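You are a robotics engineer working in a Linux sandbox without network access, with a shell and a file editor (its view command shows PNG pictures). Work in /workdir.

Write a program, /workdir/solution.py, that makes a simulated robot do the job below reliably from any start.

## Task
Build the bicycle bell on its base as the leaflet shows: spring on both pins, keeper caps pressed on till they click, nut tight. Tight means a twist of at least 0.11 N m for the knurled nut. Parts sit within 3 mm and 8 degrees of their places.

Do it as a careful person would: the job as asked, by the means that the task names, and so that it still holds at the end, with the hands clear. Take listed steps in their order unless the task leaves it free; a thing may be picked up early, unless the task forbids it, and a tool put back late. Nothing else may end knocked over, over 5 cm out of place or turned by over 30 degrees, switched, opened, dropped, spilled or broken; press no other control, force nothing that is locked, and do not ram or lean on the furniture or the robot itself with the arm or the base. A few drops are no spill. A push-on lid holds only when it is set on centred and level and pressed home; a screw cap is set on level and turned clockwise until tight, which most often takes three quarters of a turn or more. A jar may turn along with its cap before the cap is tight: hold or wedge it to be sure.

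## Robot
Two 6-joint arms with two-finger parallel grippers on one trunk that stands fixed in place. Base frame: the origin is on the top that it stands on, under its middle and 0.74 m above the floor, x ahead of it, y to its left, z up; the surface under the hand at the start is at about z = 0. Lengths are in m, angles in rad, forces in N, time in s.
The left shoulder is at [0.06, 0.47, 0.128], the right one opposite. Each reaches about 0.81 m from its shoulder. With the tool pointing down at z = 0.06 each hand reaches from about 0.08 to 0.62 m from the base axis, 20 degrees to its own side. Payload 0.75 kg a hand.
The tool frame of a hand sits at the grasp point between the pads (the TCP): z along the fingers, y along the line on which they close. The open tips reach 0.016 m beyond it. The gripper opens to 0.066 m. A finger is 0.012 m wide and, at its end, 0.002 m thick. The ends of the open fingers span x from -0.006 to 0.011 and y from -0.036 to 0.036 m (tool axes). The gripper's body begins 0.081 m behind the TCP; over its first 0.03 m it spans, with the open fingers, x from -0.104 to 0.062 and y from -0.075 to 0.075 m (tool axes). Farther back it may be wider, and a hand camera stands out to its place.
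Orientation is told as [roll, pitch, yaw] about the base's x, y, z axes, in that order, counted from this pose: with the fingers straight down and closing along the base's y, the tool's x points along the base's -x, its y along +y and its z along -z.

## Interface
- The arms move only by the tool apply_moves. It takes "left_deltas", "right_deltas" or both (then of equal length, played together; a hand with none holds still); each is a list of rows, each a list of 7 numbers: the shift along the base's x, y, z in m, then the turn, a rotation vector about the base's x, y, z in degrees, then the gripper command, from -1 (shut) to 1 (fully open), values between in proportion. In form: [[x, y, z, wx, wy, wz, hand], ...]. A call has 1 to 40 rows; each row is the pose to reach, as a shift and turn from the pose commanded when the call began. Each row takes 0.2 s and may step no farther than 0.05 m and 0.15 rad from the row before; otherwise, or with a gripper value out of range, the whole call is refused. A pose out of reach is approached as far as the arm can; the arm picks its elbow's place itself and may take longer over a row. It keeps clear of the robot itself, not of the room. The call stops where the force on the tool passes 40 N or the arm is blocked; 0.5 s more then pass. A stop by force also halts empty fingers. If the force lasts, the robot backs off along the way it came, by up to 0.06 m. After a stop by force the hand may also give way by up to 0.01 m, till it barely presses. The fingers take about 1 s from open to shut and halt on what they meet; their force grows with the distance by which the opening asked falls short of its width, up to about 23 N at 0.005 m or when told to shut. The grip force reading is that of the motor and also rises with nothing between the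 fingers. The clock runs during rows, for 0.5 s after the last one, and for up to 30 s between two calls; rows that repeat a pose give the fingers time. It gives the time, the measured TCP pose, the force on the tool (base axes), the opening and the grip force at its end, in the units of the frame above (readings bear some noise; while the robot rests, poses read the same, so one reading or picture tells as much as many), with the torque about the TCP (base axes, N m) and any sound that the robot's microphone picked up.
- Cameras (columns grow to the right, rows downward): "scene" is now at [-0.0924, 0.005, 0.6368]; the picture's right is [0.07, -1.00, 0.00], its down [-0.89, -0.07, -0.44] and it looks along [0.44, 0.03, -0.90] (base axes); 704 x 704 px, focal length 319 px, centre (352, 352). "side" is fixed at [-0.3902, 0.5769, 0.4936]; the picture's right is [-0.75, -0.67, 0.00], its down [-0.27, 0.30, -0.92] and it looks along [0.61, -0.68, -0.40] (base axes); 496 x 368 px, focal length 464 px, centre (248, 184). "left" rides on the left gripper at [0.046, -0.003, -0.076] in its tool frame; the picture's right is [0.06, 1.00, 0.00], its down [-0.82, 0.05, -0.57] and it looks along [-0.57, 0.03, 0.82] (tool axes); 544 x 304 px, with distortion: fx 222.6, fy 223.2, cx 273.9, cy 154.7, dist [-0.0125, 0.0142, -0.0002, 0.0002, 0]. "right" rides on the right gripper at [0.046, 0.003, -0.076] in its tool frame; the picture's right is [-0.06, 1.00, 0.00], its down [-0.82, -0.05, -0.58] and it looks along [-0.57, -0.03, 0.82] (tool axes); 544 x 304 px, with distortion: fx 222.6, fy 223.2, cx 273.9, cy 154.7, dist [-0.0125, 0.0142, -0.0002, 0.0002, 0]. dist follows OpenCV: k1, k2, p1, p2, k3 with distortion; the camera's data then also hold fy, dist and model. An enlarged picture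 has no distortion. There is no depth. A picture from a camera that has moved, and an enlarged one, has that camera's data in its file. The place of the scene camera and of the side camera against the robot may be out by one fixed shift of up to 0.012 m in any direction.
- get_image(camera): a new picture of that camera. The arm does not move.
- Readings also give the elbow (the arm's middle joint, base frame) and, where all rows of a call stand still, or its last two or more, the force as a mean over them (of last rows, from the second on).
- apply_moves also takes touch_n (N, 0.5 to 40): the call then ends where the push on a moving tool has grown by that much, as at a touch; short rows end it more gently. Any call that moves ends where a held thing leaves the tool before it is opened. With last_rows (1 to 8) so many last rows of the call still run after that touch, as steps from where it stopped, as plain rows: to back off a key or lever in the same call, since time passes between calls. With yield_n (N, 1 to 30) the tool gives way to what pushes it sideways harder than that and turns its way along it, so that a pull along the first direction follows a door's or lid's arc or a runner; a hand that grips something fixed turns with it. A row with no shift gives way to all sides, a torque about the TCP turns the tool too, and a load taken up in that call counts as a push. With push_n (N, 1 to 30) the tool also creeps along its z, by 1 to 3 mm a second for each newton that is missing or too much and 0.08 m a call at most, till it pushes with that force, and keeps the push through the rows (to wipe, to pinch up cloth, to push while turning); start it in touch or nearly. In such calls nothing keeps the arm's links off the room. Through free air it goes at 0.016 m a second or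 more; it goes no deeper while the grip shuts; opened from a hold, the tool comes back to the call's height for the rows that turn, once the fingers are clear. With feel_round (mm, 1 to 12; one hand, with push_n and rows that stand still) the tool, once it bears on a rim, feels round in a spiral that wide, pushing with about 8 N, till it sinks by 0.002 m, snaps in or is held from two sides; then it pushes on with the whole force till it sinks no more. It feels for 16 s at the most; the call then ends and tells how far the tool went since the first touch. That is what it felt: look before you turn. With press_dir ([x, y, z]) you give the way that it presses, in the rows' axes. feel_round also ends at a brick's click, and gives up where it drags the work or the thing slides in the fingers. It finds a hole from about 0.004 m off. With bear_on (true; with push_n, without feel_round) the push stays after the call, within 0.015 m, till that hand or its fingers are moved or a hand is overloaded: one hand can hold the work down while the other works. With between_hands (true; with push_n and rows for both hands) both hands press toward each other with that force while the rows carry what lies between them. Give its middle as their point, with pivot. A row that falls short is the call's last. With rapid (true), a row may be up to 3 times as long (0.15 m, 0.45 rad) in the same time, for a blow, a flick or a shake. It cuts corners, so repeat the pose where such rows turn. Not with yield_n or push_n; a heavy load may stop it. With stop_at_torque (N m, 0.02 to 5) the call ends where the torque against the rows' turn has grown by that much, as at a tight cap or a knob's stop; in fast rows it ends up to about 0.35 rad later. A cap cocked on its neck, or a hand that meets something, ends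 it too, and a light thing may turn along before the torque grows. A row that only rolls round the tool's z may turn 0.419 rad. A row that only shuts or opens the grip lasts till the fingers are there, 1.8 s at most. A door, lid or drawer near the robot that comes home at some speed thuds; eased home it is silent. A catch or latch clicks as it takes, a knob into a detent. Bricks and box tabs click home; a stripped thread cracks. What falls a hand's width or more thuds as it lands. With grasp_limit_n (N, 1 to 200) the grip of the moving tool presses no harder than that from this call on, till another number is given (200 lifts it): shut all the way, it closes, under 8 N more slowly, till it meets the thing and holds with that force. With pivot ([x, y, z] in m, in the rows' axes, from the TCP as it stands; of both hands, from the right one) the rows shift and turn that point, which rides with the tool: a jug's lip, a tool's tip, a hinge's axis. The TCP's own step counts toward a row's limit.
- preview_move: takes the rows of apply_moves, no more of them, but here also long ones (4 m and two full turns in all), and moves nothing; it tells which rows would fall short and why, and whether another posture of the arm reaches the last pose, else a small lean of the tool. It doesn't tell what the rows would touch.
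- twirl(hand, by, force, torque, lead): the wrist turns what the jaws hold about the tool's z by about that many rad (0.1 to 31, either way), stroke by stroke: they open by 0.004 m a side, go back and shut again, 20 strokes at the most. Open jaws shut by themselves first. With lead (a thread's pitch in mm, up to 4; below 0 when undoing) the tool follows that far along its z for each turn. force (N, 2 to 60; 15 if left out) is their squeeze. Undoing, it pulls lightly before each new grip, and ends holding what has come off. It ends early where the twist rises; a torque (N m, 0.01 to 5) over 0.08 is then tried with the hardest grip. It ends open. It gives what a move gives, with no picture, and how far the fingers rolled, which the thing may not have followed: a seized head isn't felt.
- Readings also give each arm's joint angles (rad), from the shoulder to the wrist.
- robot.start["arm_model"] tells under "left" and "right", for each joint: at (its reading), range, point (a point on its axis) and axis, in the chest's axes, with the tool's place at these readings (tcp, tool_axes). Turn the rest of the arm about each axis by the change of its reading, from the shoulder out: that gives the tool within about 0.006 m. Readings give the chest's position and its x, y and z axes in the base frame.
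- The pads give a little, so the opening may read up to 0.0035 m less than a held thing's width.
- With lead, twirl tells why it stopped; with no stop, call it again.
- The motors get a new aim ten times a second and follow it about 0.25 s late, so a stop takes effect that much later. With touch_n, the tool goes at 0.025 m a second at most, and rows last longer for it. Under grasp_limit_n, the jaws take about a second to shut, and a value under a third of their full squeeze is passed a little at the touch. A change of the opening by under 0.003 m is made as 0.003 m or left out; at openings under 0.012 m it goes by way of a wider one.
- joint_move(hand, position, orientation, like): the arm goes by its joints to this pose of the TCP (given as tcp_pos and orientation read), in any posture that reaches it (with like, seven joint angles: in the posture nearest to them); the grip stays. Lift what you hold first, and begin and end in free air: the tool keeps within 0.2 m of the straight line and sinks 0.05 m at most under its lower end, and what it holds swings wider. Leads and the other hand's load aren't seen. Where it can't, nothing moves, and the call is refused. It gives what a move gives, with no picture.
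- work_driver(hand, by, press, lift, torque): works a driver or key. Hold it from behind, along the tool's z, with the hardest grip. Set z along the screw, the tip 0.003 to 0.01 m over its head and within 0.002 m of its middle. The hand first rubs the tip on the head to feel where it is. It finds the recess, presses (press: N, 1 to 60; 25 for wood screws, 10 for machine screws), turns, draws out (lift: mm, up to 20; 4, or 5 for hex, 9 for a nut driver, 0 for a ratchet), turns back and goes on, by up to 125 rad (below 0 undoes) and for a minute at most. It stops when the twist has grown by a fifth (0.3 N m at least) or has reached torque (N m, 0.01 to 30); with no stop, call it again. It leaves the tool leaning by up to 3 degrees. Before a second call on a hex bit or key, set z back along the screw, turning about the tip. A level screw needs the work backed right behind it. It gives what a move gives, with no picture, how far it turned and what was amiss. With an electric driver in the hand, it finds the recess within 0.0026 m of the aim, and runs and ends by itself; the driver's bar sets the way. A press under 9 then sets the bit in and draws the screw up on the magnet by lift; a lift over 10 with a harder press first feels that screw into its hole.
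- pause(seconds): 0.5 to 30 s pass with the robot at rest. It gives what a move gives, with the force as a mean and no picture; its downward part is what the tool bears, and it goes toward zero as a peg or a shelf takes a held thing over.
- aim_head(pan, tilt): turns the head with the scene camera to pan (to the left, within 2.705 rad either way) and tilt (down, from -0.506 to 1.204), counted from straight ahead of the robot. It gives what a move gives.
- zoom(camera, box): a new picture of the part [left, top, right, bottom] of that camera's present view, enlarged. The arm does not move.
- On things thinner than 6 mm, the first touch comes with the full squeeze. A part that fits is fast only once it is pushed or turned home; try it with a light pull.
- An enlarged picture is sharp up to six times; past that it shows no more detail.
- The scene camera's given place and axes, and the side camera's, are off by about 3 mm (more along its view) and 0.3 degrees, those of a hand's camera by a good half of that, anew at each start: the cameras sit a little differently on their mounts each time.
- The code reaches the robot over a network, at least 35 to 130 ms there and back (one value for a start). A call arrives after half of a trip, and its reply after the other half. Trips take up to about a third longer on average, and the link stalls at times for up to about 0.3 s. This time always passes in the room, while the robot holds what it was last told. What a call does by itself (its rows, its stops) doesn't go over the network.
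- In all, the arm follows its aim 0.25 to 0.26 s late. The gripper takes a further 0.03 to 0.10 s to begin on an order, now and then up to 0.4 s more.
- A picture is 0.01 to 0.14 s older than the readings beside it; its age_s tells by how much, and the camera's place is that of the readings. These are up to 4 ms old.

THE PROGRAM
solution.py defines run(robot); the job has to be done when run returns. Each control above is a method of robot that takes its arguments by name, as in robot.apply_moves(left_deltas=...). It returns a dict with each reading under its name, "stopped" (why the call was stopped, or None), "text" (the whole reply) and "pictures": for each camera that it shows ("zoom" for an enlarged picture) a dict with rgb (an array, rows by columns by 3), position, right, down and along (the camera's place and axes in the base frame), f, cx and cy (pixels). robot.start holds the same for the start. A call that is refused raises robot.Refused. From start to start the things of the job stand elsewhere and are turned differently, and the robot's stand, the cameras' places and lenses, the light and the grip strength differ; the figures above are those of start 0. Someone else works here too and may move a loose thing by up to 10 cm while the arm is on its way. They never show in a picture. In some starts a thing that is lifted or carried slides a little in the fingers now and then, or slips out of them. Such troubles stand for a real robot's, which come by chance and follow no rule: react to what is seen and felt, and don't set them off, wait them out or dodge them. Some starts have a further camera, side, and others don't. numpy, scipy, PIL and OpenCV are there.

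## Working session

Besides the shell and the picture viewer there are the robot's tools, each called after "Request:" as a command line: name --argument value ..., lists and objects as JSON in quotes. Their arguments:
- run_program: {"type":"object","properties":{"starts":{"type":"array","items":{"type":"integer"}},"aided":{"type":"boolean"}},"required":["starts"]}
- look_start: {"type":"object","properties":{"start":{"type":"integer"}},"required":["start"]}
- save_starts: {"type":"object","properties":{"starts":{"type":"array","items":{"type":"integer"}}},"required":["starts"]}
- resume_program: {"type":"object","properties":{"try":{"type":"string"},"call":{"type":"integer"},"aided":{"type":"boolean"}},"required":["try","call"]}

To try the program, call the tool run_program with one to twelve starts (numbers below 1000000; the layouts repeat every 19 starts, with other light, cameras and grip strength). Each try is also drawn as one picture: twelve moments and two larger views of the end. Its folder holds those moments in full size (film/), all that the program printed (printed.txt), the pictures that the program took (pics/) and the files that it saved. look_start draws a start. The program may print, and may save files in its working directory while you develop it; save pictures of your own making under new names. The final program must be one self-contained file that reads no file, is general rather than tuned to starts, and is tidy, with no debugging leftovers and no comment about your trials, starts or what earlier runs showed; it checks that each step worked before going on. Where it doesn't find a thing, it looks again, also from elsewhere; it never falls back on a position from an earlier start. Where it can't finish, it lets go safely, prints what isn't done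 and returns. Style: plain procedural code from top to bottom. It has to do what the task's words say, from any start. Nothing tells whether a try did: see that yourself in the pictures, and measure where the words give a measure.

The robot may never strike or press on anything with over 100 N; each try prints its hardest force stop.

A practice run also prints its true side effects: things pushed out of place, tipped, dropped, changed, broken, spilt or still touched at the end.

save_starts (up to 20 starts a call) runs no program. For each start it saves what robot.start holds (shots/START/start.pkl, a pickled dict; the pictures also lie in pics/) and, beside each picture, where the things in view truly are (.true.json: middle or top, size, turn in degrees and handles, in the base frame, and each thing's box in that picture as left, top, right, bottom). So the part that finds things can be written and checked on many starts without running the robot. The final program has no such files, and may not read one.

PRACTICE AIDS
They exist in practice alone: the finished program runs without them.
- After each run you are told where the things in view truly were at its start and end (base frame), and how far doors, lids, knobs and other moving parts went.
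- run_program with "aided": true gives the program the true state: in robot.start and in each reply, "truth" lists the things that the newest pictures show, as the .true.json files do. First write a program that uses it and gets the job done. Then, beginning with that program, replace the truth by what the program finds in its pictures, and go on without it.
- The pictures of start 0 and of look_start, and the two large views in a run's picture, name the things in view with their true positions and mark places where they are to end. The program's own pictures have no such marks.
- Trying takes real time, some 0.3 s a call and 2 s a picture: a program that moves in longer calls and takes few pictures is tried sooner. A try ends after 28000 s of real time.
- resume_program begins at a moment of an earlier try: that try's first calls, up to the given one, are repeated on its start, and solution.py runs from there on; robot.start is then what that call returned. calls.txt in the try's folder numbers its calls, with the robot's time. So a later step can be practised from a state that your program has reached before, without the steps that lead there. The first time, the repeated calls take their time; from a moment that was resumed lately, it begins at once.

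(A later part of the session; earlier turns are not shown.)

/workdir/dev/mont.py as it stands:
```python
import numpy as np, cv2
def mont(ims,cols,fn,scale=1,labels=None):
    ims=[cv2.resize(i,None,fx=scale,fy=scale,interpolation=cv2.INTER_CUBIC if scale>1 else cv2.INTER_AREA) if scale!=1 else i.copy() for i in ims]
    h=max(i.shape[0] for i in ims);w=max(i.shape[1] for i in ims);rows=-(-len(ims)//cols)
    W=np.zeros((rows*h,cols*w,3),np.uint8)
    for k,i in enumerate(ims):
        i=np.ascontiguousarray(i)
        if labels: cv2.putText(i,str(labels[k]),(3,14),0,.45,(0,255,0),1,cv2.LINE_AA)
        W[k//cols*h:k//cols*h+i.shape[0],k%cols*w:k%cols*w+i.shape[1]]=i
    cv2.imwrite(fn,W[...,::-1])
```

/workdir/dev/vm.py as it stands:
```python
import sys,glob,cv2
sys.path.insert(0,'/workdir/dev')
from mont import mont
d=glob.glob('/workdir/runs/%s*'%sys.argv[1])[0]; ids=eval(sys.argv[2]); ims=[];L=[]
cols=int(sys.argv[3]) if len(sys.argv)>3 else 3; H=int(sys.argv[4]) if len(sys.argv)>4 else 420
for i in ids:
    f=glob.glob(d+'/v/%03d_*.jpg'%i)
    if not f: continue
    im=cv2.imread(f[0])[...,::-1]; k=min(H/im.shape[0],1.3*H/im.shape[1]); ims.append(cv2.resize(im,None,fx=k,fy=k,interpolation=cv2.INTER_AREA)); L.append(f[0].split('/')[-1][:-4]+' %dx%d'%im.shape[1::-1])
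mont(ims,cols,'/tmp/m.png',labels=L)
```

```bash
cd /workdir; sed -n '1300,1353p;1501,1597p' runs/031_start14/dbg.txt | cut -c1-170
```

```text
  travel right 4 [25. 35. 33.] [25. 33.]
  [v246 nut]
  part nut 0.56 [ 0.22  0.16 -0.31  0.45  0.55 -0.04]
  [v247 fixed]
  fixed 0.58 [-0.04  0.17 -0.29 -0.02 -0.    0.  ] [ 1.57 -2.55 -3.1 ] [-2.05  1.39 -1.  ]
  [v248 fixed]
  fixed 0.42 [-0.04  0.01 -0.11  0.01  0.01 -0.  ] [ 1.62 -2.76 -2.81] [-2.04  1.37 -1.  ]
  at [ 1.17 -0.46 47.22 -3.17  1.97 -0.37]
   sink 3.5 [ -0.32  -0.64 -17.53] [ 0.04 -0.25 -0.02] F4
   sink 3.1 [ -0.4   -0.8  -14.25] [-0.03 -0.17 -0.26] F5
   sink 2.5 [  0.47  -0.45 -11.93] [ 0.05 -0.26 -0.25] F4
   sink 2.5 [ 0.25  0.34 -9.13] [ 0.05 -0.26 -0.25] F4
   sink 2.5 [ 0.14  1.13 -6.48] [ 0.06  0.26 -0.32] F4
   sink 3.2 [ 0.09  0.4  -3.68] [ 0.06  0.26 -0.44] F4
   sink 1.8 [-0.02  0.14 -3.8 ] [-0.01  0.35 -0.44] F3
   sink 1.9 [ 0.11 -0.05  0.02] [ 0.06  0.26 -0.44] F4
  [v249 nut]
  part nut 0.54 [-0.36 -0.29 -0.17  0.02 -0.03  0.44]
  [v250 fixed]
  fixed 0.69 [-0.54 -0.36  0.16 -0.    0.02  0.  ] [ 1.65 -2.75 -2.7 ] [-2.05  1.38 -1.  ]
  [v251 fixed]
  fixed 0.52 [ 0.07  0.02  0.03  0.01  0.01 -0.  ] [ 2.17 -2.4  -2.86] [-2.06  1.37 -1.  ]
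  at [-0.01 -0.03 26.62 -0.04 -0.32  0.88]
   sink 3.0 [ 0.68 -0.87 -8.71] [-0.08  0.12 -0.01] F4
   sink 2.5 [-0.28 -0.56 -7.95] [-0.35  0.27 -0.03] F3
   sink 2.4 [ 0.09 -0.49 -2.93] [-0.15  0.21 -0.02] F3
   sink 2.4 [-0.32 -0.22 -2.25] [-0.26  0.34 -0.03] F2
   sink 1.8 [ 0.79 -0.1   1.37] [-0.15  0.21 -0.02] F3
  [v252 nut]
  part nut 0.55 [ 0.27 -0.25  0.16  0.02  0.15  0.15]
  [v253 fixed]
  fixed 0.7 [ 0.06 -0.08 -0.12  0.    0.02  0.  ] [ 2.09 -2.41 -2.89] [-2.07  1.37 -1.  ]
  [v254 fixed]
  fixed 0.73 [ 0.14 -0.03  0.2   0.    0.    0.  ] [ 2.01 -2.33 -2.77] [-2.09  1.37 -1.  ]
  at [-0.41 -0.78 14.71  0.16 -0.08  0.17]
   sink 2.8 [ 0.19  0.11 -8.13] [-0.36  0.14 -0.18] F3
   sink 2.6 [-0.21  0.37 -6.85] [-0.43  0.23 -0.19] F-1
   sink 2.2 [ 0.1   0.43 -6.05] [-0.43  0.23 -0.19] F3
   sink 1.9 [ 0.44  0.48 -4.43] [-0.36  0.14 -0.18] F2
   sink 1.8 [ 0.28  0.18 -3.53] [-0.36  0.14 -0.07] F3
   sink 1.8 [ 0.23  0.26 -0.83] [-0.36  0.14 -0.07] F3
   sink 0.8 [ 0.23  0.26 -0.83] [-0.36  0.14 -0.07] F2
   sink 0.8 [ 0.11  0.22 -0.85] [-0.43  0.23 -0.07] F2
   sink 0.8 [-0.35 -0.04 -0.85] [-0.51  0.24 -0.13] F3
  REPLY stopped in row 1 (right hand): the held thing left the tool; the commanded pose is now the measured one heard: thud | stopped in row 1 (right hand): the held thin
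MISHAP nut stopped in row 1 (right hand): the held thing left the tool; the commanded pose is now the measured one
   rise [0.23 1.56 0.47] [-0.18  0.23  0.16] [-6.7, -11.1, -5.1]
   rise [0.33 1.76 0.37] [-0.18  0.23  0.16] [-0.7, -0.1, 0.1]
   rise [-0.23  0.47  0.63] [-0.52  0.46  0.08] [-1.4, -2.9, -2.1]
   rise [-0.24 -0.17  3.21] [-0.64  0.52  0.02] [-4.6, -7.5, -4.6]
   rise [-0.22  0.07  7.13] [-0.52  0.46  0.03] [-5.2, -8.9, -4.4]
   rise [ 0.19  0.32 15.25] [-0.33  0.4   0.09] [-6.3, -10.7, -4.5]
   rise [ 1.65  1.11 30.99] [0.01 0.17 0.11] [-7.3, -11.4, -5.2]
   rise [ 2.35  1.81 42.29] [0.01 0.17 0.11] [-3.5, -5.1, -2.3]
#### checkpoint 1194 nut t=1313
  travel right 5 [37. 48. 33. 30.] [41. 31.]
  [v275 around]
  around 0.55 310 [ 1.17 -0.47  0.33  0.03 -0.18  0.28]
  [v276 identify]
  identify nut right [411. -95.   8.] 87 0.53 | true [410. -90.   8.] 90
== relay nut right 54.0
  travel right 5 [35. 38. 44. 35.] [35. 35.]
  [v277 around]
  around 0.59 906 [ 4.29 -3.03  2.45  0.41 -0.57 -1.35]
  [v278 nut]
  part nut 0.3 [ 0.78  1.16 -0.49 -0.46 -0.51  0.57]
   sink 8.4 [ -0.89   1.19 -23.  ] [-0.35  0.75 -0.27] F3
   sink 8.1 [ -1.59   0.9  -17.31] [-0.34  0.55  0.16] F4
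   sink 6.1 [ -0.    -0.15 -11.31] [-0.19  0.36  0.19] F4
   sink 5.0 [ 1.55 -0.49 -2.82] [ 0.12 -0.34 -0.23] F1
   sink 2.8 [ 1.72 -0.53 -1.32] [ 0.12 -0.49 -0.17] F2
  [v279 nut]
  part nut 0.28 [ 0.64 -0.39 -0.2  -0.03 -0.01  1.63]
   sink 5.1 [ 1.37  0.2  -7.8 ] [ 0.38 -0.32  0.7 ] F-1
   sink 3.0 [ 1.13  0.18 -5.4 ] [ 0.43 -0.5   0.72] F0
   sink 3.0 [ 0.63 -0.72 -2.6 ] [ 0.5  -0.55  0.61] F0
   sink 2.6 [ 0.55 -0.79 -0.21] [ 0.43 -0.51  0.38] F1
  [v280 nut]
  part nut 0.28 [ 0.39 -0.26  0.24 -0.45 -0.56 -1.52]
   sink 4.2 [-1.76  0.12 -4.97] [-0.14 -0.23 -0.28] F2
   sink 2.0 [-1.41  0.04 -3.07] [-0.14 -0.23 -0.23] F1
   sink 2.0 [-0.72 -0.24 -1.06] [-0.06 -0.13 -0.17] F2
   sink 1.1 [-0.41 -0.04 -0.26] [-0.22 -0.02 -0.28] F2
  shut 13.9 0.26 [0.12 0.55 0.27]
  [v281 nut]
  part nut 0.25 [-0.31  0.56 -0.58  1.11 -0.48  2.5 ]
  [v282 nut]
  part nut 0.3 [ 0.27  0.04 -0.19 -0.52  0.93  2.63]
   rise [0.79 0.44 2.61] [0.15 0.04 0.05] [-2.1, -1.0, -5.3]
   rise [0.45 0.52 3.81] [0.07 0.17 0.08] [-2.2, -0.8, -4.7]
   rise [0.56 0.63 7.01] [0.1  0.14 0.11] [0.5, 0.3, -4.8]
   rise [ 0.26  0.73 11.81] [ 0.1   0.13 -0.01] [-0.9, -0.1, -4.6]
   rise [ 0.34  0.6  21.51] [0.03 0.2  0.17] [-1.7, -0.5, -5.0]
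   rise [ 1.26  0.83 35.31] [0.11 0.14 0.11] [-0.6, -0.8, -4.3]
  [v283 nut]
  part nut 0.25 [-0.41  0.06 -0.02 -0.07 -0.39  0.48]
  [v284 nut]
  part nut 0.3 [-0.29  0.08  0.08 -0.07 -0.07  0.6 ]
  put down [218.87  40.41  15.37] 10.0
  travel right 6 [21. 43. 40. 37. 25.] [21. 25.]
   sink 17.8 [ -0.14  -3.68 -32.65] [ 0.01 -0.25 -0.02] F2
   sink 11.4 [  1.    -0.17 -21.73] [ 0.04 -0.34 -0.2 ] F3
   sink 7.6 [  0.62   0.23 -12.55] [ 0.36 -0.36 -0.1 ] F2
   sink 4.4 [-0.54  1.28 -8.48] [0.08 0.27 0.1 ] F2
   sink 4.0 [-0.61  0.51 -5.86] [-0.05  0.21  0.14] F3
   sink 4.0 [ 0.35 -0.   -1.86] [-0.13  0.24  0.  ] F2
   sink 1.9 [-0.02 -0.11 -0.49] [-0.    0.31  0.02] F2
   sink 6.0 [  0.08  -0.09 -16.07] [-0.06  0.28  0.04] F3
   sink 5.6 [  0.56   0.07 -11.79] [-0.    0.31  0.02] F4
   sink 4.1 [  0.33   0.13 -11.75] [-0.1   0.61  0.1 ] F7
   sink 4.1 [  0.06  -0.04 -11.47] [-0.19  0.72  0.1 ] F11
   sink 4.0 [ -0.56   0.12 -11.34] [-0.32  1.03 -0.03] F14
  short 11.34
  open True [-0.77 -0.54 -2.02]
   rise [-0.44  0.75  1.85] [ 0.14  0.18 -0.25] [-0.1, 6.5, -0.6]
   rise [-0.32  0.78  1.86] [ 0.19  0.1  -0.17] [1.1, 5.2, 0.4]
   rise [-0.43 -0.24  0.67] [-0.02  0.13 -0.14] [0.3, 9.5, -1.7]
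   rise [-0.32 -0.74  0.89] [-0.27  0.12 -0.05] [-0.3, 8.4, -1.8]
   rise [ 0.08 -1.81  1.62] [-0.77  0.16 -0.09] [-0.3, 0.0, -3.5]
   rise [ 0.18 -0.81  5.62] [-0.77  0.16 -0.09] [-0.2, -3.7, -2.4]
   rise [ 0.39 -0.93  7.87] [-1.05  0.03 -0.06] [0.4, -3.6, -3.7]
   rise [ 0.49  0.37 12.65] [-1.07  0.1  -0.04] [0.5, -3.1, -3.9]
   rise [ 0.69  0.3  20.  ] [-1.47  0.02 -0.13] [0.3, -2.4, -4.1]
   rise [ 0.68  0.97 35.91] [-1.39 -0.01 -0.28] [0.2, -2.0, -4.0]
#### checkpoint 1253 nut t=1380
  travel right 5 [21. 34. 45. 30.] [21. 30.]
  [v285 around]
  around 0.53 868 [-1.37 -1.   -0.79 -0.48 -0.26 -0.59]
  [v286 identify]
  identify nut right [219.  46.  21.] 179 0.74 | true [220.  47.  21.] 180
== relay nut left 128.0
  travel right 4 [ 35.  50. 119.] [ 35. 119.]
  travel left 4 [119.  33.  32.] [119.  32.]
  [v287 around]
  around 0.4 765 [-0.98  4.37  0.29 -0.01  2.8  -2.59]
  [v288 nut]
  part nut 0.0 [0. 0. 0. 0. 0. 0.]
MISHAP nut it was not at its place
#### checkpoint 1262 nut t=1404
  travel left 5 [32. 36. 42. 24.] [32. 24.]
  [v289 around]
  around 0.64 976 [-0.51 -1.11 -1.75  0.08  0.07  0.18]
  [v290 identify]
  identify nut left [220.  44.  21.] 167 0.85 | true [220.  47.  21.] 180
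== relay nut left 128.0
  travel left 5 [39. 38. 37. 33.] [39. 33.]
  [v291 around]
  around 0.43 496 [-0.26  2.87 -2.25  0.28  1.46 -1.23]
  [v292 nut]
  part nut 0.0 [0. 0. 0. 0. 0. 0.]
MISHAP nut it was not at its place
```

```bash
cd /workdir; python dev/vm.py 031_start14 "[276,278,280,282,284,286,287,288,291]" 3 330
```

```text
(no output)
```

View /tmp/m.png

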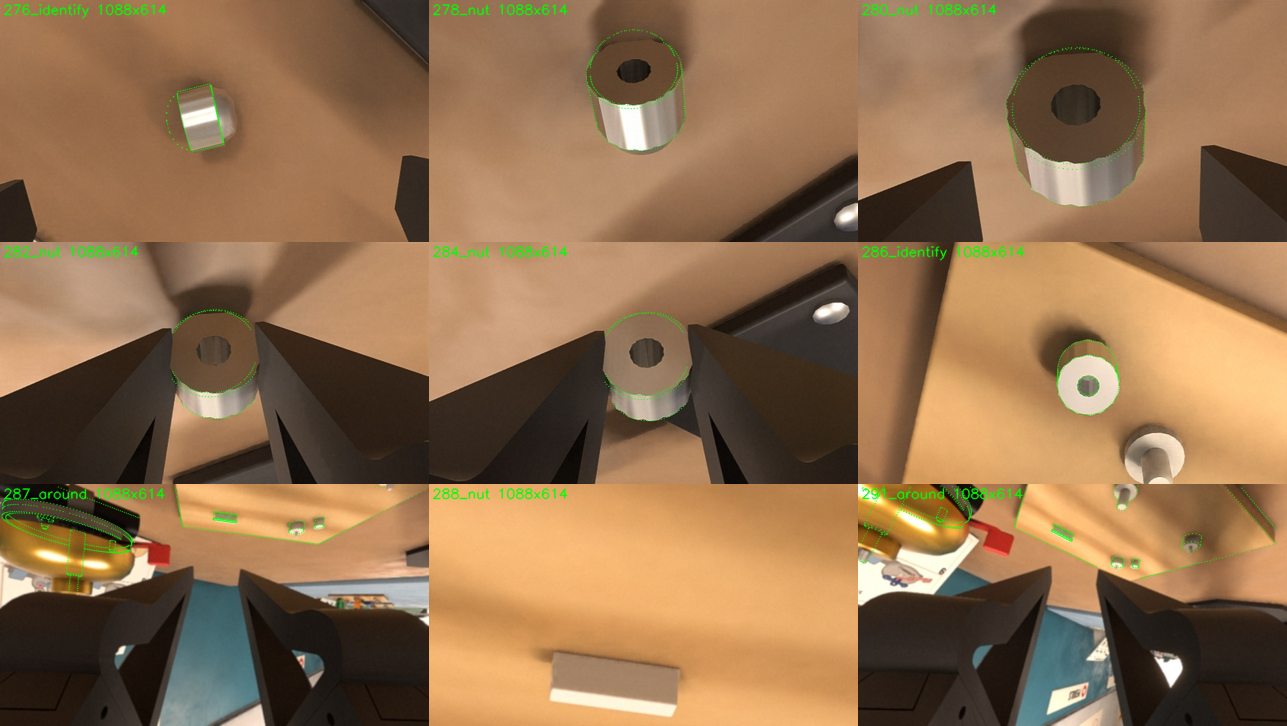

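```bash
cd /workdir; grep -n "MISHAP\|== \|identify \|####\|put down\|REPLY" runs/031_start8/dbg.txt | cut -c1-220 | head -90
```

```text
15:  identify rotor scene [314. -90.  27.] 0 0.72 | true [312. -90.  27.] 0
17:  identify rotor scene [314. -90.  27.] 0 0.71 | true [312. -90.  27.] 0
19:  identify dome scene [347. 182.  19.] 2 0.63 | true [343. 182.  18.] 0
21:  identify dome scene [347. 182.  19.] 2 0.64 | true [343. 182.  18.] 0
23:  identify nut scene [ 69. -36.   7.] 0 0.9 | true [ 66. -37.   7.] 0
39:#### checkpoint 36 way t=62
44:  identify nut right [ 70. -36.   7.] 0 0.83 | true [ 66. -37.   7.] 0
45:== relay nut right -54.0
67:  REPLY None right hand out of reach, approached as far as the arm can: row 1 (row 1: the arm would meet the robot's body; short by 0.003 m and 0.0 rad)
68:MISHAP nut the fingers did not get down to it
76:#### checkpoint 76 way t=111
77:== relay nut right -54.0
99:  REPLY None right hand out of reach, approached as far as the arm can: row 1 (row 1: the arm would meet the robot's body; short by 0.004 m and 0.0 rad)
100:MISHAP nut the fingers did not get down to it
108:#### checkpoint 102 way t=143
109:== relay nut right -54.0
131:  REPLY None right hand out of reach, approached as far as the arm can: row 1 (row 1: the arm would meet the robot's body; short by 0.003 m and 0.0 rad)
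132:MISHAP nut the fingers did not get down to it
140:#### checkpoint 131 way t=174
141:== relay nut right -54.0
164:  REPLY None right hand out of reach, approached as far as the arm can: row 1 (row 1: the arm would meet the robot's body; short by 0.004 m and 0.0 rad)
165:MISHAP nut the fingers did not get down to it
173:#### checkpoint 158 lever t=206
174:== plan lever right 12.0
178:MISHAP lever it was not at its place
179:#### checkpoint 172 lever t=220
184:  identify lever right [ 208. -211.   22.] 1 0.49 | true [ 206. -214.   32.] 0
185:== plan lever right -12.0
271:#### checkpoint 240 spring t=280
272:== plan spring right -12.0
370:#### checkpoint 311 gear t=343
371:== plan gear right 0.0
461:#### checkpoint 378 rotor t=395
466:  identify rotor right [314. -90.  27.] 1 0.68 | true [312. -90.  27.] 0
467:== plan rotor right 0.0
566:#### checkpoint 458 first ring t=461
567:== plan first ring left 0.0
673:MISHAP first ring it does not sit at its place
674:#### checkpoint 532 first ring t=530
675:== plan first ring left 0.0
790:MISHAP first ring it does not sit at its place
791:#### checkpoint 615 first ring t=610
792:== plan first ring right -12.0
906:#### checkpoint 697 second ring t=690
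907:== plan second ring left -12.0
1002:#### checkpoint 768 first cap t=759
1003:== plan first cap left 0.0
1121:#### checkpoint 855 press t=842
1132:  REPLY None heard: snap
1150:#### checkpoint 878 second cap t=869
1151:== plan second cap left -12.0
1264:#### checkpoint 961 press t=973
1277:  REPLY None heard: snap
1334:#### checkpoint 1020 dome t=1046
1340:  identify dome left [346. 183.  18.] 1 0.74 | true [343. 182.  18.] 0
1341:== plan dome left 0.0
1390:  REPLY stopped in row 2 (left hand): the held thing left the tool; the commanded pose is now the measured one stopped in row 2 (left hand): the held thing left the tool; the commanded pose is now the measured one
1391:MISHAP dome stopped in row 2 (left hand): the held thing left the tool; the commanded pose is now the measured one
1396:#### checkpoint 1077 dome t=1113
1405:  identify dome scene [346. 183.  19.] 2 0.63 | true [342. 182.  18.] 0
1407:  identify dome scene [346. 183.  19.] 2 0.62 | true [342. 182.  18.] 0
1412:  identify dome left [345. 181.  18.] 1 0.75 | true [342. 182.  18.] 0
1413:== plan dome left 0.0
1512:#### checkpoint 1181 nut t=1236
1513:MISHAP nut no hand can take it
1514:#### checkpoint 1181 nut t=1256
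1520:  identify nut right [ 70. -36.   7.] 0 0.66 | true [ 66. -37.   7.] 0
1521:== relay nut right -54.0
1543:  REPLY None right hand out of reach, approached as far as the arm can: row 1 (row 1: the arm would meet the robot's body; short by 0.005 m and 0.0 rad)
1544:MISHAP nut the fingers did not get down to it
1552:#### checkpoint 1221 nut t=1325
1553:== relay nut right -54.0
1570:  REPLY None right hand out of reach, approached as far as the arm can: row 1 (row 1: the arm would meet the robot's body; short by 0.004 m and 0.0 rad)
1571:MISHAP nut the fingers did not get down to it
1579:#### checkpoint 1243 nut t=1363
1580:== relay nut right -54.0
1602:  REPLY None right hand out of reach, approached as far as the arm can: row 1 (row 1: the arm would meet the robot's body; short by 0.004 m and 0.0 rad)
1603:MISHAP nut the fingers did not get down to it
1611:#### checkpoint 1269 nut t=1400
1612:== relay nut right -54.0
1629:  REPLY None right hand out of reach, approached as far as the arm can: row 1 (row 1: the arm would meet the robot's body; short by 0.003 m and 0.0 rad)
1630:MISHAP nut the fingers did not get down to it
1638:#### checkpoint 1291 nut t=1439
1639:MISHAP nut no hand can take it
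1640:#### checkpoint 1291 nut t=1458
1645:  identify nut right [ 70. -36.   7.] 0 0.68 | true [ 66. -37.   7.] 0
1646:== relay nut right -54.0
1669:  REPLY None right hand out of reach, approached as far as the arm can: row 1 (row 1: the arm would meet the robot's body; short by 0.004 m and 0.0 rad)
1670:MISHAP nut the fingers did not get down to it
1678:#### checkpoint 1335 nut t=1529
```

```bash
cd /workdir; grep -n "MISHAP\|== \|identify \|####\|put down\|REPLY\|shut" runs/031_start9/dbg.txt | cut -c1-200 | head -110
```

```text
13:  identify rotor scene [326.  69.   7.] 90 0.72 | true [327.  68.   8.] 90
15:  identify dome scene [411. -61.  18.] 1 0.6 | true [413. -62.  18.] 0
17:  identify dome scene [407. -62.  23.] 8 0.3 | true [413. -62.  18.] 0
19:  identify nut scene [ 172. -289.    7.] 0 0.66 | true [ 174. -291.    7.] 0
35:#### checkpoint 33 way t=59
36:#### checkpoint 33 lever t=59
37:== plan lever left 12.0
58:  shut 10.2 0.77 [-0.19  0.09  0.57]
137:#### checkpoint 110 spring t=118
138:== plan spring right -12.0
162:  shut 39.4 -1.19 [-0.05 -0.47 -1.98]
241:#### checkpoint 186 gear t=188
242:== plan gear left 24.0
263:  shut 0.0 -0.1 [3.   1.59 0.25]
264:MISHAP gear it has left the fingers
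272:#### checkpoint 215 gear t=209
283:  identify gear scene [199. 200.  18.] 77 0.22 | true [192. 192.  27.] 0
297:  identify gear right [186. 215.  18.] 1 0.42 | true [192. 192.  27.] 0
303:  identify gear left [194. 204.  19.] 178 0.09 | true [192. 192.  27.] 0
308:  identify gear left [172. 200.  18.] 90 0.07 | true [192. 192.  27.] 0
309:MISHAP gear what was taken for it is something else
310:#### checkpoint 259 gear t=271
319:  identify gear scene [195. 197.  18.] 1 0.57 | true [192. 192.  27.] 0
321:  identify gear scene [242. 145.  26.] 89 0.1 | true [192. 192.  27.] 0
323:  identify gear scene [250. 136.  26.] 89 0.19 | true [192. 192.  27.] 0
325:  identify gear scene [147. 128.  26.] 86 0.18 | true [192. 192.  27.] 0
327:  identify gear scene [213.  58.  26.] 84 0.2 | true [192. 192.  27.] 0
329:  identify gear scene [195. 197.  18.] 1 0.56 | true [192. 192.  27.] 0
331:  identify gear scene [245. 149.  26.] 83 0.15 | true [192. 192.  27.] 0
333:  identify gear scene [248. 136.  26.] 92 0.18 | true [192. 192.  27.] 0
335:  identify gear scene [130. 118.  26.] 87 0.13 | true [192. 192.  27.] 0
340:  identify gear left [190. 191.  19.] 11 0.43 | true [192. 192.  27.] 0
341:== plan gear left -24.0
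347:MISHAP gear it was not at its place
348:#### checkpoint 289 gear t=309
355:  identify gear scene [195. 197.  18.] 1 0.56 | true [192. 192.  27.] 0
357:  identify gear scene [246. 149.  26.] 82 0.14 | true [192. 192.  27.] 0
359:  identify gear scene [248. 135.  26.] 89 0.21 | true [192. 192.  27.] 0
361:  identify gear scene [216.  55.  26.] 98 0.19 | true [192. 192.  27.] 0
363:  identify gear scene [147. 126.  26.] 92 0.16 | true [192. 192.  27.] 0
365:  identify gear scene [195. 197.  18.] 1 0.57 | true [192. 192.  27.] 0
367:  identify gear scene [246. 148.  26.] 84 0.14 | true [192. 192.  27.] 0
369:  identify gear scene [265. 143.  26.] 87 0.19 | true [192. 192.  27.] 0
371:  identify gear scene [145. 127.  26.] 93 0.1 | true [192. 192.  27.] 0
376:  identify gear left [190. 191.  19.] 11 0.43 | true [192. 192.  27.] 0
377:== plan gear left 24.0
400:  shut 0.0 0.1 [-3.4  -1.07 -0.02]
401:MISHAP gear it has left the fingers
409:#### checkpoint 342 gear t=358
416:  identify gear scene [198. 197.  18.] 1 0.58 | true [195. 192.  27.] 0
418:  identify gear scene [246. 156.  26.] 86 0.1 | true [195. 192.  27.] 0
420:  identify gear scene [271. 142.  26.] 91 0.21 | true [195. 192.  27.] 0
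422:  identify gear scene [217.  53.  26.] 99 0.22 | true [195. 192.  27.] 0
424:  identify gear scene [148. 127.  26.] 88 0.17 | true [195. 192.  27.] 0
426:  identify gear scene [198. 197.  18.] 1 0.59 | true [195. 192.  27.] 0
428:  identify gear scene [264. 149.  19.] 4 0.09 | true [195. 192.  27.] 0
430:  identify gear scene [251. 135.  26.] 90 0.21 | true [195. 192.  27.] 0
432:  identify gear scene [135. 115.  26.] 88 0.1 | true [195. 192.  27.] 0
437:  identify gear left [194. 191.  19.] 11 0.43 | true [195. 192.  27.] 0
438:== plan gear left 24.0
461:  shut 0.0 -0.27 [ 3.57  0.15 -0.02]
462:MISHAP gear it has left the fingers
470:#### checkpoint 395 gear t=408
477:  identify gear scene [196. 196.  18.] 1 0.56 | true [192. 191.  27.] 0
479:  identify gear scene [247. 145.  26.] 89 0.16 | true [192. 191.  27.] 0
481:  identify gear scene [250. 134.  26.] 88 0.22 | true [192. 191.  27.] 0
483:  identify gear scene [216.  53.  26.] 99 0.23 | true [192. 191.  27.] 0
485:  identify gear scene [147. 127.  26.] 93 0.12 | true [192. 191.  27.] 0
487:  identify gear scene [196. 196.  18.] 1 0.56 | true [192. 191.  27.] 0
489:  identify gear scene [248. 145.  26.] 89 0.12 | true [192. 191.  27.] 0
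491:  identify gear scene [248. 132.  26.] 84 0.15 | true [192. 191.  27.] 0
493:  identify gear scene [129. 111.  26.] 88 0.16 | true [192. 191.  27.] 0
498:  identify gear left [191. 190.  19.] 11 0.42 | true [192. 191.  27.] 0
503:  identify gear left [194. 191.  18.] 1 0.45 | true [192. 191.  27.] 0
504:== plan gear left 24.0
527:  shut 10.2 -0.27 [-3.62  2.36  0.72]
528:MISHAP gear it has left the fingers
536:#### checkpoint 453 gear t=466
544:  identify gear scene [198. 193.  18.] 1 0.56 | true [195. 189.  27.] 0
546:  identify gear scene [245. 151.  26.] 91 0.15 | true [195. 189.  27.] 0
548:  identify gear scene [264. 132.  26.] 90 0.11 | true [195. 189.  27.] 0
550:  identify gear scene [215.  54.  26.] 82 0.21 | true [195. 189.  27.] 0
552:  identify gear scene [150. 124.  26.] 88 0.17 | true [195. 189.  27.] 0
554:  identify gear scene [198. 193.  18.] 1 0.56 | true [195. 189.  27.] 0
556:  identify gear scene [265. 160.  26.] 88 0.13 | true [195. 189.  27.] 0
558:  identify gear scene [150. 125.  26.] 87 0.17 | true [195. 189.  27.] 0
560:  identify gear scene [253. 128.  26.] 91 0.14 | true [195. 189.  27.] 0
565:  identify gear left [193. 187.  19.] 11 0.42 | true [195. 189.  27.] 0
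570:  identify gear left [196. 188.  18.] 1 0.46 | true [195. 189.  27.] 0
571:== plan gear left 24.0
595:  shut 22.4 -1.27 [ 0.01 -0.3  -2.27]
722:#### checkpoint 598 rotor t=589
727:  identify rotor left [323.  66.   8.] 84 0.51 | true [327.  68.   8.] 90
728:== plan rotor left 48.0
734:MISHAP rotor it was not at its place
735:#### checkpoint 606 rotor t=606
740:  identify rotor left [324.  67.   8.] 84 0.51 | true [327.  68.   8.] 90
741:== relay rotor left -60.0
776:  shut 13.1 1.45 [0.26 2.85 1.15]
788:  put down [217.88  39.23  15.23] 10.0
810:#### checkpoint 673 rotor t=663
815:  identify rotor left [238.  42.  27.] 57 0.09 | true [249.  45.  22.] 90
820:  identify rotor left [248.  45.  23.] 83 0.51 | true [249.  45.  22.] 90
821:== relay rotor left -60.0
846:  shut 13.1 0.77 [ 0.7  -0.55  0.87]
858:  put down [217.88  39.23  15.22] 10.0
880:#### checkpoint 733 rotor t=735
885:  identify rotor left [233.  48.  20.] 47 0.15 | true [245.  44.  22.] 90
890:  identify rotor left [244.  45.  22.] 85 0.55 | true [245.  44.  22.] 90
891:== relay rotor left -66.0
```

```bash
cd /workdir; sed -n '242,271p;571,722p' runs/031_start9/dbg.txt | cut -c1-150 | grep -v "   rise" | head -110; grep -n "MISHAP\|== \|identify \|####\|put down\|REPLY\|shut" runs/031_start9/dbg.txt | cut -c1-200 | sed -n '111,160p'
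```

```text
== plan gear left 24.0
  travel right 4 [ 14.  45. 124.] [ 14. 124.]
  travel left 4 [120.  65.  45.] [120.  45.]
  [v50 gear]
  part gear 0.58 [ 0.9   2.3   3.82 -0.3  -1.06  7.35]
   sink 8.7 [ -0.04  -0.97 -16.2 ] [0.25 0.07 0.57] F4
   sink 5.7 [  0.43  -0.79 -11.38] [0.26 0.18 0.1 ] F4
   sink 5.0 [-0.09 -0.72 -6.01] [ 0.19  0.08 -0.04] F2
   sink 6.0 [-0.03 -0.54  0.22] [ 0.29  0.13 -0.04] F4
  [v51 gear]
  part gear 0.41 [-0.85 -0.53 -0.05 -0.54 -0.02 -0.02]
   sink 4.5 [-0.41 -1.49 -8.96] [-0.25  0.11 -0.17] F3
   sink 3.1 [-0.16 -0.73 -5.16] [-0.25  0.11 -0.17] F4
   sink 3.0 [-0.49 -0.02 -2.56] [-0.25  0.11 -0.17] F3
   sink 2.6 [-0.04 -0.01  0.64] [-0.25  0.11 -0.17] F3
  [v52 gear]
  part gear 0.39 [-0.55 -0.29  0.42  0.61  0.62  0.  ]
   sink 3.8 [ 1.44  0.84 -6.59] [ 0.13  0.31 -0.28] F3
   sink 2.3 [ 0.88  0.54 -4.3 ] [ 0.07  0.29 -0.16] F3
   sink 2.0 [ 0.44  0.33 -2.31] [ 0.12  0.2  -0.21] F2
   sink 2.3 [ 0.75 -0.14  0.1 ] [-0.34  0.09 -0.17] F2
  shut 0.0 -0.1 [3.   1.59 0.25]
MISHAP gear it has left the fingers
== plan gear left 24.0
  travel left 4 [80. 61. 45.] [80. 45.]
  [v136 around]
  around 0.4 205 [ 2.19  1.04  0.14  1.04  0.33 -0.66]
  [v137 gear]
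  part gear 0.58 [-4.86 -1.95 12.15 -0.22  0.14 -0.16]
   sink 11.6 [  0.54   0.19 -20.59] [ 0.05  0.16 -0.06] F2
   sink 7.2 [ -0.03  -0.31 -13.88] [-0.04  0.11 -0.12] F4
   sink 5.0 [-0.23 -0.33 -8.76] [-0.1   0.22 -0.01] F3
   sink 5.0 [-0.05  0.5  -3.18] [-0.14  0.06 -0.08] F5
   sink 3.2 [-0.08  0.72 -0.59] [-0.04  0.11 -0.12] F3
  [v138 gear]
  part gear 0.41 [ 0.03 -0.26 -0.03  0.81 -0.19 -0.04]
   sink 4.8 [ 0.08 -0.02 -8.91] [ 0.62 -0.03 -0.12] F4
   sink 3.1 [ 1.06 -0.34 -5.76] [ 0.07 -0.11  0.05] F2
   sink 3.0 [ 0.52 -0.64 -1.63] [-0.31 -0.19 -0.08] F3
   sink 1.6 [-0.2  -0.73 -0.73] [-0.26 -0.16 -0.05] F3
  [v139 gear]
  part gear 0.38 [-0.12 -0.04  0.38 -0.28  0.89 -0.  ]
   sink 4.3 [-0.97  0.82 -8.09] [-0.18  0.48  0.39] F3
   sink 2.8 [ 0.19  1.19 -5.51] [0.16 0.06 0.07] F2
   sink 2.0 [ 0.63  0.45 -3.63] [ 0.12 -0.09  0.12] F3
   sink 2.0 [-0.11  0.35 -1.93] [ 0.12 -0.09  0.01] F4
   sink 1.9 [-0.5   0.13  1.27] [ 0.02 -0.13  0.17] F3
  shut 22.4 -1.27 [ 0.01 -0.3  -2.27]
  [v140 gear]
  part gear 0.44 [-0.05 -0.28 -2.79  0.49 -4.94 -4.96]
  [v141 gear]
  part gear 0.47 [ 0.09  0.   -0.68  0.07 -0.7   0.02]
  travel left 4 [38. 30. 28.] [38. 28.]
  [v142 gear]
  part gear 0.42 [ 0.13 -0.04  0.12 -0.41 -0.22  0.05]
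  [v143 fixed]
  fixed 0.51 [ 2.03  0.08 -5.4  -2.97 -1.73 -0.07] [-0.65  2.81 -6.48] [ 0.36 -0.77 -2.96]
  [v144 fixed]
  fixed 0.61 [ 0.51 -0.08  5.79  1.05  1.46  0.34] [ 1.13 -3.81 -1.24] [-0.2   2.62 -2.9 ]
  at [ -4.52  -2.11 104.84   2.89   0.51   0.58]
   sink 18.8 [ -1.59  -0.08 -31.35] [-2.88 -0.77  0.16] F2
   sink 7.8 [ -1.15   0.3  -23.5 ] [-0.63 -0.46  0.35] F2
   sink 5.8 [  1.13  -1.4  -18.  ] [-0.11 -0.02 -0.25] F1
   sink 4.5 [  1.09   0.   -15.25] [ 0.25  0.11 -0.25] F1
   sink 3.8 [  0.54   0.46 -14.95] [ 0.41  0.11 -0.05] F1
   sink 3.7 [  0.37  -0.18 -14.93] [ 0.46 -0.03 -0.11] F-0
   sink 3.7 [ -0.04  -0.62 -15.38] [ 0.44  0.22 -0.05] F1
   sink 3.8 [  0.56  -0.23 -13.08] [0.3  0.26 0.16] F-1
   sink 3.6 [  1.05   0.83 -12.92] [ 0.26 -0.02  0.06] F1
   sink 3.6 [ -0.19   0.5  -12.04] [ 0.58 -0.01  0.17] F2
   sink 3.6 [ -0.19   0.25 -10.96] [0.56 0.11 0.21] F1
   sink 3.6 [ 1.32 -0.63 -6.13] [ 0.02  0.06 -0.25] F-1
   sink 4.4 [ 0.33 -0.51 -4.42] [ 0.21 -0.   -0.25] F2
   sink 3.1 [-0.11 -0.11 -2.44] [ 0.39  0.06 -0.17] F4
   sink 1.7 [-0.78 -0.15 -0.24] [ 0.39  0.06 -0.17] F3
  [v145 gear]
  part gear 0.44 [-0.47 -0.24 -0.16  0.2   0.49  0.09]
  [v146 fixed]
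  fixed 0.71 [ 0.22 -1.18  0.27  0.24  0.2   0.08] [-2.47 -1.56 -6.83] [ 0.8   1.12 -3.22]
  at [-0.3   0.44 29.08 -0.43  0.23  0.18]
   sink 3.8 [ 0.18 -0.29 -6.09] [ 0.05 -0.11 -0.18] F3
   sink 3.0 [-0.11 -0.5  -4.19] [ 0.05 -0.11 -0.29] F3
   sink 4.2 [-0.04 -0.44 -0.69] [-0.05 -0.08 -0.35] F3
  [v147 gear]
  part gear 0.43 [ 0.41 -0.01 -0.06  0.28 -0.16 -0.06]
  [v148 fixed]
  fixed 0.72 [ 0.25 -0.28  0.05 -0.04 -0.1  -0.05] [-2.84 -0.21 -7.08] [ 0.9   0.82 -3.3 ]
  at [ 0.62  0.39 18.73  0.37  0.02  0.33]
   sink 3.7 [ 0.59 -0.31 -5.57] [-0.41  0.17  0.01] F3
   sink 2.0 [ 1.02 -0.27 -4.17] [-0.41  0.17  0.13] F4
   sink 0.0 [ 1.05  0.52 -3.65] [-0.45  0.06  0.13] F2
   sink 0.0 [ 0.96  0.76 -2.45] [-0.54  0.09  0.13] F2
   sink 0.0 [ 0.91  0.55 -1.65] [-0.64  0.13  0.07] F1
   sink 0.0 [ 0.88 -0.52 -1.55] [-0.64  0.12  0.07] F1
   sink 0.0 [ 0.35 -0.39  0.37] [-0.82  0.06 -0.01] F-1
   sink 2.6 [-0.29 -0.22 -7.04] [-0.66  0.07  0.07] F2
   sink 2.5 [-0.51 -0.13 -6.95] [-0.59  0.11  0.16] F7
   sink 2.5 [-0.47 -0.08 -6.97] [-0.55  0.22  0.04] F9
   sink 2.5 [-0.56 -0.25 -6.87] [-0.51  0.2   0.01] F14
  short 6.87
  seated False [ 0.61 -0.47  7.25  0.54 -0.09 -0.01]
  [v149 gear]
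  part gear 0.3 [-0.29  0.26  0.9  -2.36 -3.04  1.85]
  [v150 gear]
  part gear 0.39 [-0.91  0.43 -1.8  -0.12  2.39  2.4 ]
  [v151 fixed]
  fixed 0.59 [ 0.35  0.25  0.67 -0.11 -0.12  0.21] [-3.03  0.06 -7.15] [ 0.82  0.9  -3.25]
  [v152 fixed]
  fixed 0.68 [-0.28  0.03 -0.71  0.2   0.17 -0.17] [-3.27 -0.32 -7.84] [ 0.75  1.05 -3.46]
  at [ 0.58 -1.08 34.33  1.36  2.67  2.46]
916:  shut 13.1 0.18 [ 0.61 -0.1  -0.01]
928:  put down [220.  40.  14.] 0.0
950:#### checkpoint 793 rotor t=812
955:  identify rotor left [232.  44.  29.] 38 0.21 | true [232.  45.  33.] 38
960:  identify rotor left [231.  50.  20.] 6 0.24 | true [232.  45.  33.] 38
961:MISHAP rotor what was taken for it is something else
962:#### checkpoint 801 rotor t=836
976:  REPLY None right hand out of reach, approached as far as the arm can: row 3 (row 3: joint 5 at its end (1 is at the shoulder); short by 0.004 m and 0.052 rad)
986:  identify rotor right [236.  52.  25.] 86 0.27 | true [232.  45.  33.] 38
1020:  identify rotor left [227.  39.  23.] 98 0.2 | true [232.  45.  33.] 38
1025:  identify rotor left [231.  46.  28.] 10 0.2 | true [232.  45.  33.] 38
1026:MISHAP rotor what was taken for it is something else
1027:#### checkpoint 870 rotor t=987
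1057:  identify rotor left [220.  53.  23.] 100 0.17 | true [232.  45.  33.] 38
1084:  identify rotor left [231.  45.  28.] 46 0.17 | true [232.  45.  33.] 38
1089:  identify rotor left [230.  49.  19.] 4 0.2 | true [232.  45.  33.] 38
1090:== plan rotor left -24.0
1096:MISHAP rotor it was not at its place
1097:#### checkpoint 943 rotor t=1153
1105:  identify rotor scene [233.  46.  29.] 39 0.19 | true [232.  45.  33.] 38
1124:  identify rotor right [237.  53.  23.] 84 0.28 | true [232.  45.  33.] 38
1133:  identify rotor left [229.  43.  29.] 38 0.22 | true [232.  45.  33.] 38
1135:  identify rotor left [223.  53.  19.] 3 0.14 | true [232.  45.  33.] 38
1162:  identify rotor left [228.  39.  23.] 99 0.2 | true [232.  45.  33.] 38
1167:  identify rotor left [230.  49.  19.] 2 0.19 | true [232.  45.  33.] 38
1168:== shove rotor left [0.02 0.03 0.  ]
1200:#### checkpoint 1047 rotor t=1329
1205:  identify rotor left [257.  64.  22.] 86 0.55 | true [257.  62.  22.] 90
1206:== relay rotor left -60.0
1238:  shut 13.1 0.88 [0.66 0.16 0.84]
1250:  put down [200.  60.  14.] 0.0
1276:#### checkpoint 1115 rotor t=1394
1281:  identify rotor left [205.  67.  27.] 0 0.69 | true [205.  66.  27.] 0
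1282:== plan rotor right -12.0
1313:  shut 12.8 -0.72 [ 0.09  0.59 -0.62]
1326:  REPLY None right hand out of reach, approached as far as the arm can: row 8 (row 8: the arm is stretched; short by 0.007 m and 0.0 rad)
1396:#### checkpoint 1209 first ring t=1489
1397:== plan first ring right 0.0
1420:  shut 16.0 -0.37 [-0.72  0.07 -0.57]
1508:#### checkpoint 1289 second ring t=1568
1509:== plan second ring right 0.0
1530:  shut 15.7 0.21 [ 1.43  1.21 -0.29]
1603:#### checkpoint 1359 first cap t=1636
1604:== plan first cap right 0.0
1625:  shut 10.9 0.7 [ 0.57 -0.28  0.5 ]
1717:#### checkpoint 1442 press t=1699
1727:  REPLY None heard: snap
1747:#### checkpoint 1466 second cap t=1719
1748:== plan second cap right 0.0
1770:  shut 10.9 0.3 [ 0.05 -0.12  0.1 ]
```

```bash
cd /workdir; python dev/vm.py 031_start9 "[50,52,139,140,141,147]" 2 400
```

```text
(no output)
```

View /tmp/m.png

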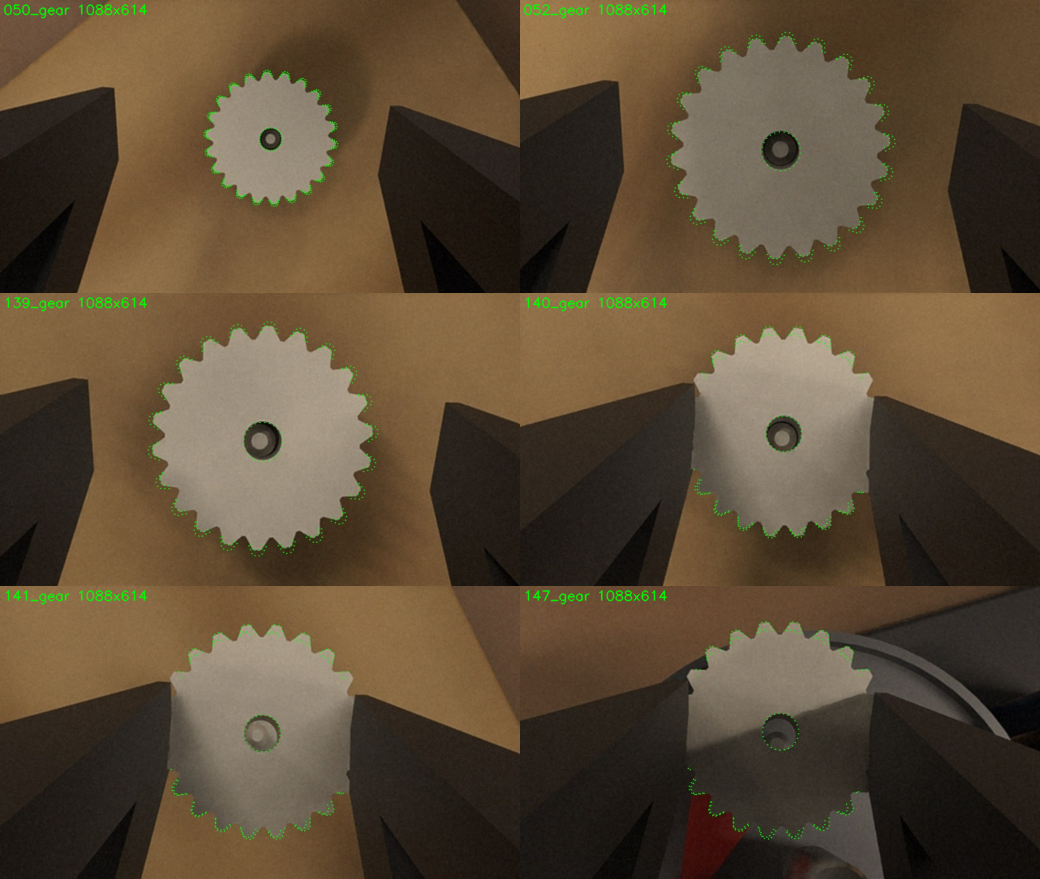

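```bash
cd /workdir; sed -n '723,735p;776,812p;916,962p' runs/031_start9/dbg.txt | cut -c1-130 | grep -v "   rise"
```

```text
  travel left 4 [33. 38. 43.] [33. 43.]
  [v162 around]
  around 0.63 368 [ 2.57  2.71  4.22  1.95  1.09 -0.94]
  [v163 identify]
  identify rotor left [323.  66.   8.] 84 0.51 | true [327.  68.   8.] 90
== plan rotor left 48.0
  travel left 4 [65. 55. 39.] [65. 39.]
  [v164 around]
  around 0.44 934 [ 1.07 -6.93 -4.62  1.5  -1.66 -0.53]
  [v165 rotor]
  part rotor 0.08 [-5.8   8.95  5.24  5.84 -0.31  1.62]
MISHAP rotor it was not at its place
#### checkpoint 606 rotor t=606
  shut 13.1 1.45 [0.26 2.85 1.15]
  [v172 rotor]
  part rotor 0.53 [-0.69  3.06  0.35  0.68  0.12  0.92]
  [v173 rotor]
  part rotor 0.58 [ 0.11  0.2   0.36  0.24  0.11 -0.27]
  put down [217.88  39.23  15.23] 10.0
  travel left 5 [30. 48. 48. 10.] [30. 10.]
   sink 16.9 [  2.63   1.16 -27.4 ] [-0.83 -0.06  0.13] F0
   sink 9.6 [ -1.23   1.79 -20.39] [0.49 0.   0.03] F3
   sink 7.1 [ -0.68   0.17 -12.7 ] [0.11 0.04 0.03] F3
   sink 4.4 [ 0.15 -0.16 -9.3 ] [ 0.18  0.07 -0.11] F3
   sink 4.0 [ 0.01  0.01 -5.51] [ 0.18  0.07 -0.17] F3
   sink 5.5 [-0.01 -0.    1.29] [0.16 0.12 0.01] F2
   sink 6.0 [ -0.57   0.23 -16.1 ] [0.14 0.05 0.08] F3
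   sink 5.6 [ -1.2   -0.24 -15.13] [0.16 0.3  0.21] F8
   sink 5.3 [ -1.91  -0.08 -14.78] [0.19 0.74 0.33] F13
  short 14.78
  open True [ 0.06  1.62 -3.66]
#### checkpoint 673 rotor t=663
  travel left 4 [-2. 41. 42.] [-2. 42.]
  [v174 around]
  shut 13.1 0.18 [ 0.61 -0.1  -0.01]
  [v192 rotor]
  part rotor 0.55 [0.11 0.11 0.4  0.51 0.26 0.66]
  [v193 rotor]
  part rotor 0.59 [-0.11 -0.   -0.29  0.06  0.22 -0.06]
  put down [220.  40.  14.] 0.0
  travel left 5 [12. 33. 31. 12.] [12. 12.]
   sink 15.4 [ -1.03  -0.77 -27.96] [-0.36  0.13  0.13] F1
   sink 9.8 [ -1.13  -0.18 -20.86] [ 0.74  0.17 -0.1 ] F1
   sink 7.3 [  0.07   0.16 -14.31] [-0.07 -0.   -0.18] F1
   sink 5.0 [-0.49  0.18 -9.85] [ 0.39 -0.14 -0.01] F3
   sink 4.0 [ 0.7  -0.64 -5.51] [ 0.02  0.07 -0.15] F2
   sink 5.5 [ 0.54 -0.53 -0.05] [-0.15  0.23  0.03] F2
   sink 6.0 [  0.66  -0.7  -16.45] [-0.12  0.26  0.13] F3
   sink 5.8 [  0.77  -0.82 -14.46] [-0.26  0.21 -0.01] F8
   sink 5.1 [  0.63  -0.8  -14.37] [-0.1   0.35  0.01] F12
   sink 5.0 [  0.06  -1.14 -14.14] [-0.17  0.82  0.19] F18
  short 14.14
  open True [-0.03  0.02 -3.98]
#### checkpoint 793 rotor t=812
  travel left 5 [-2. 27. 41. 44.] [-2. 44.]
  [v194 around]
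  around 0.43 2303 [-3.48  0.27 -2.47  0.94  0.27 -0.41]
  [v195 identify]
  identify rotor left [232.  44.  29.] 38 0.21 | true [232.  45.  33.] 38
  travel left 4 [47. 50. 33.] [47. 34.]
  [v196 around]
  around 0.46 390 [-1.71 -5.33 -2.87  1.08 -0.35 -0.42]
  [v197 identify]
  identify rotor left [231.  50.  20.] 6 0.24 | true [232.  45.  33.] 38
MISHAP rotor what was taken for it is something else
#### checkpoint 801 rotor t=836
```

```bash
cd /workdir; sed -n '788,810p' runs/031_start9/dbg.txt | grep "rise" | cut -c1-120; python dev/vm.py 031_start9 "[163,164,165,173,175,193,194,195,197]" 3 330
```

```text
   rise [-0.09  0.46  0.21] [ 0.18 -0.06  0.18] [0.0, 0.3, -2.0]
   rise [-0.1   0.65  1.31] [0.51 0.   0.18] [-0.3, 3.5, -2.3]
   rise [ 0.23 -0.56  4.22] [ 0.48 -0.13  0.2 ] [-0.2, 2.0, -2.6]
   rise [0.25 0.35 4.94] [ 0.9  -0.22  0.19] [0.4, 0.7, -3.3]
   rise [0.33 1.56 5.93] [ 1.33 -0.13  0.21] [0.8, 0.8, -4.3]
   rise [0.55 0.09 9.34] [ 1.44 -0.22  0.18] [-0.6, -1.1, -3.7]
   rise [ 0.75  0.63 16.55] [ 1.59 -0.22  0.25] [0.5, 0.0, -4.4]
   rise [ 0.75 -1.27 30.45] [ 1.59 -0.22  0.25] [-0.2, 0.8, -4.7]
   rise [-0.08 -1.01 35.93] [ 1.39 -0.11  0.3 ] [0.0, -2.3, -3.7]
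```

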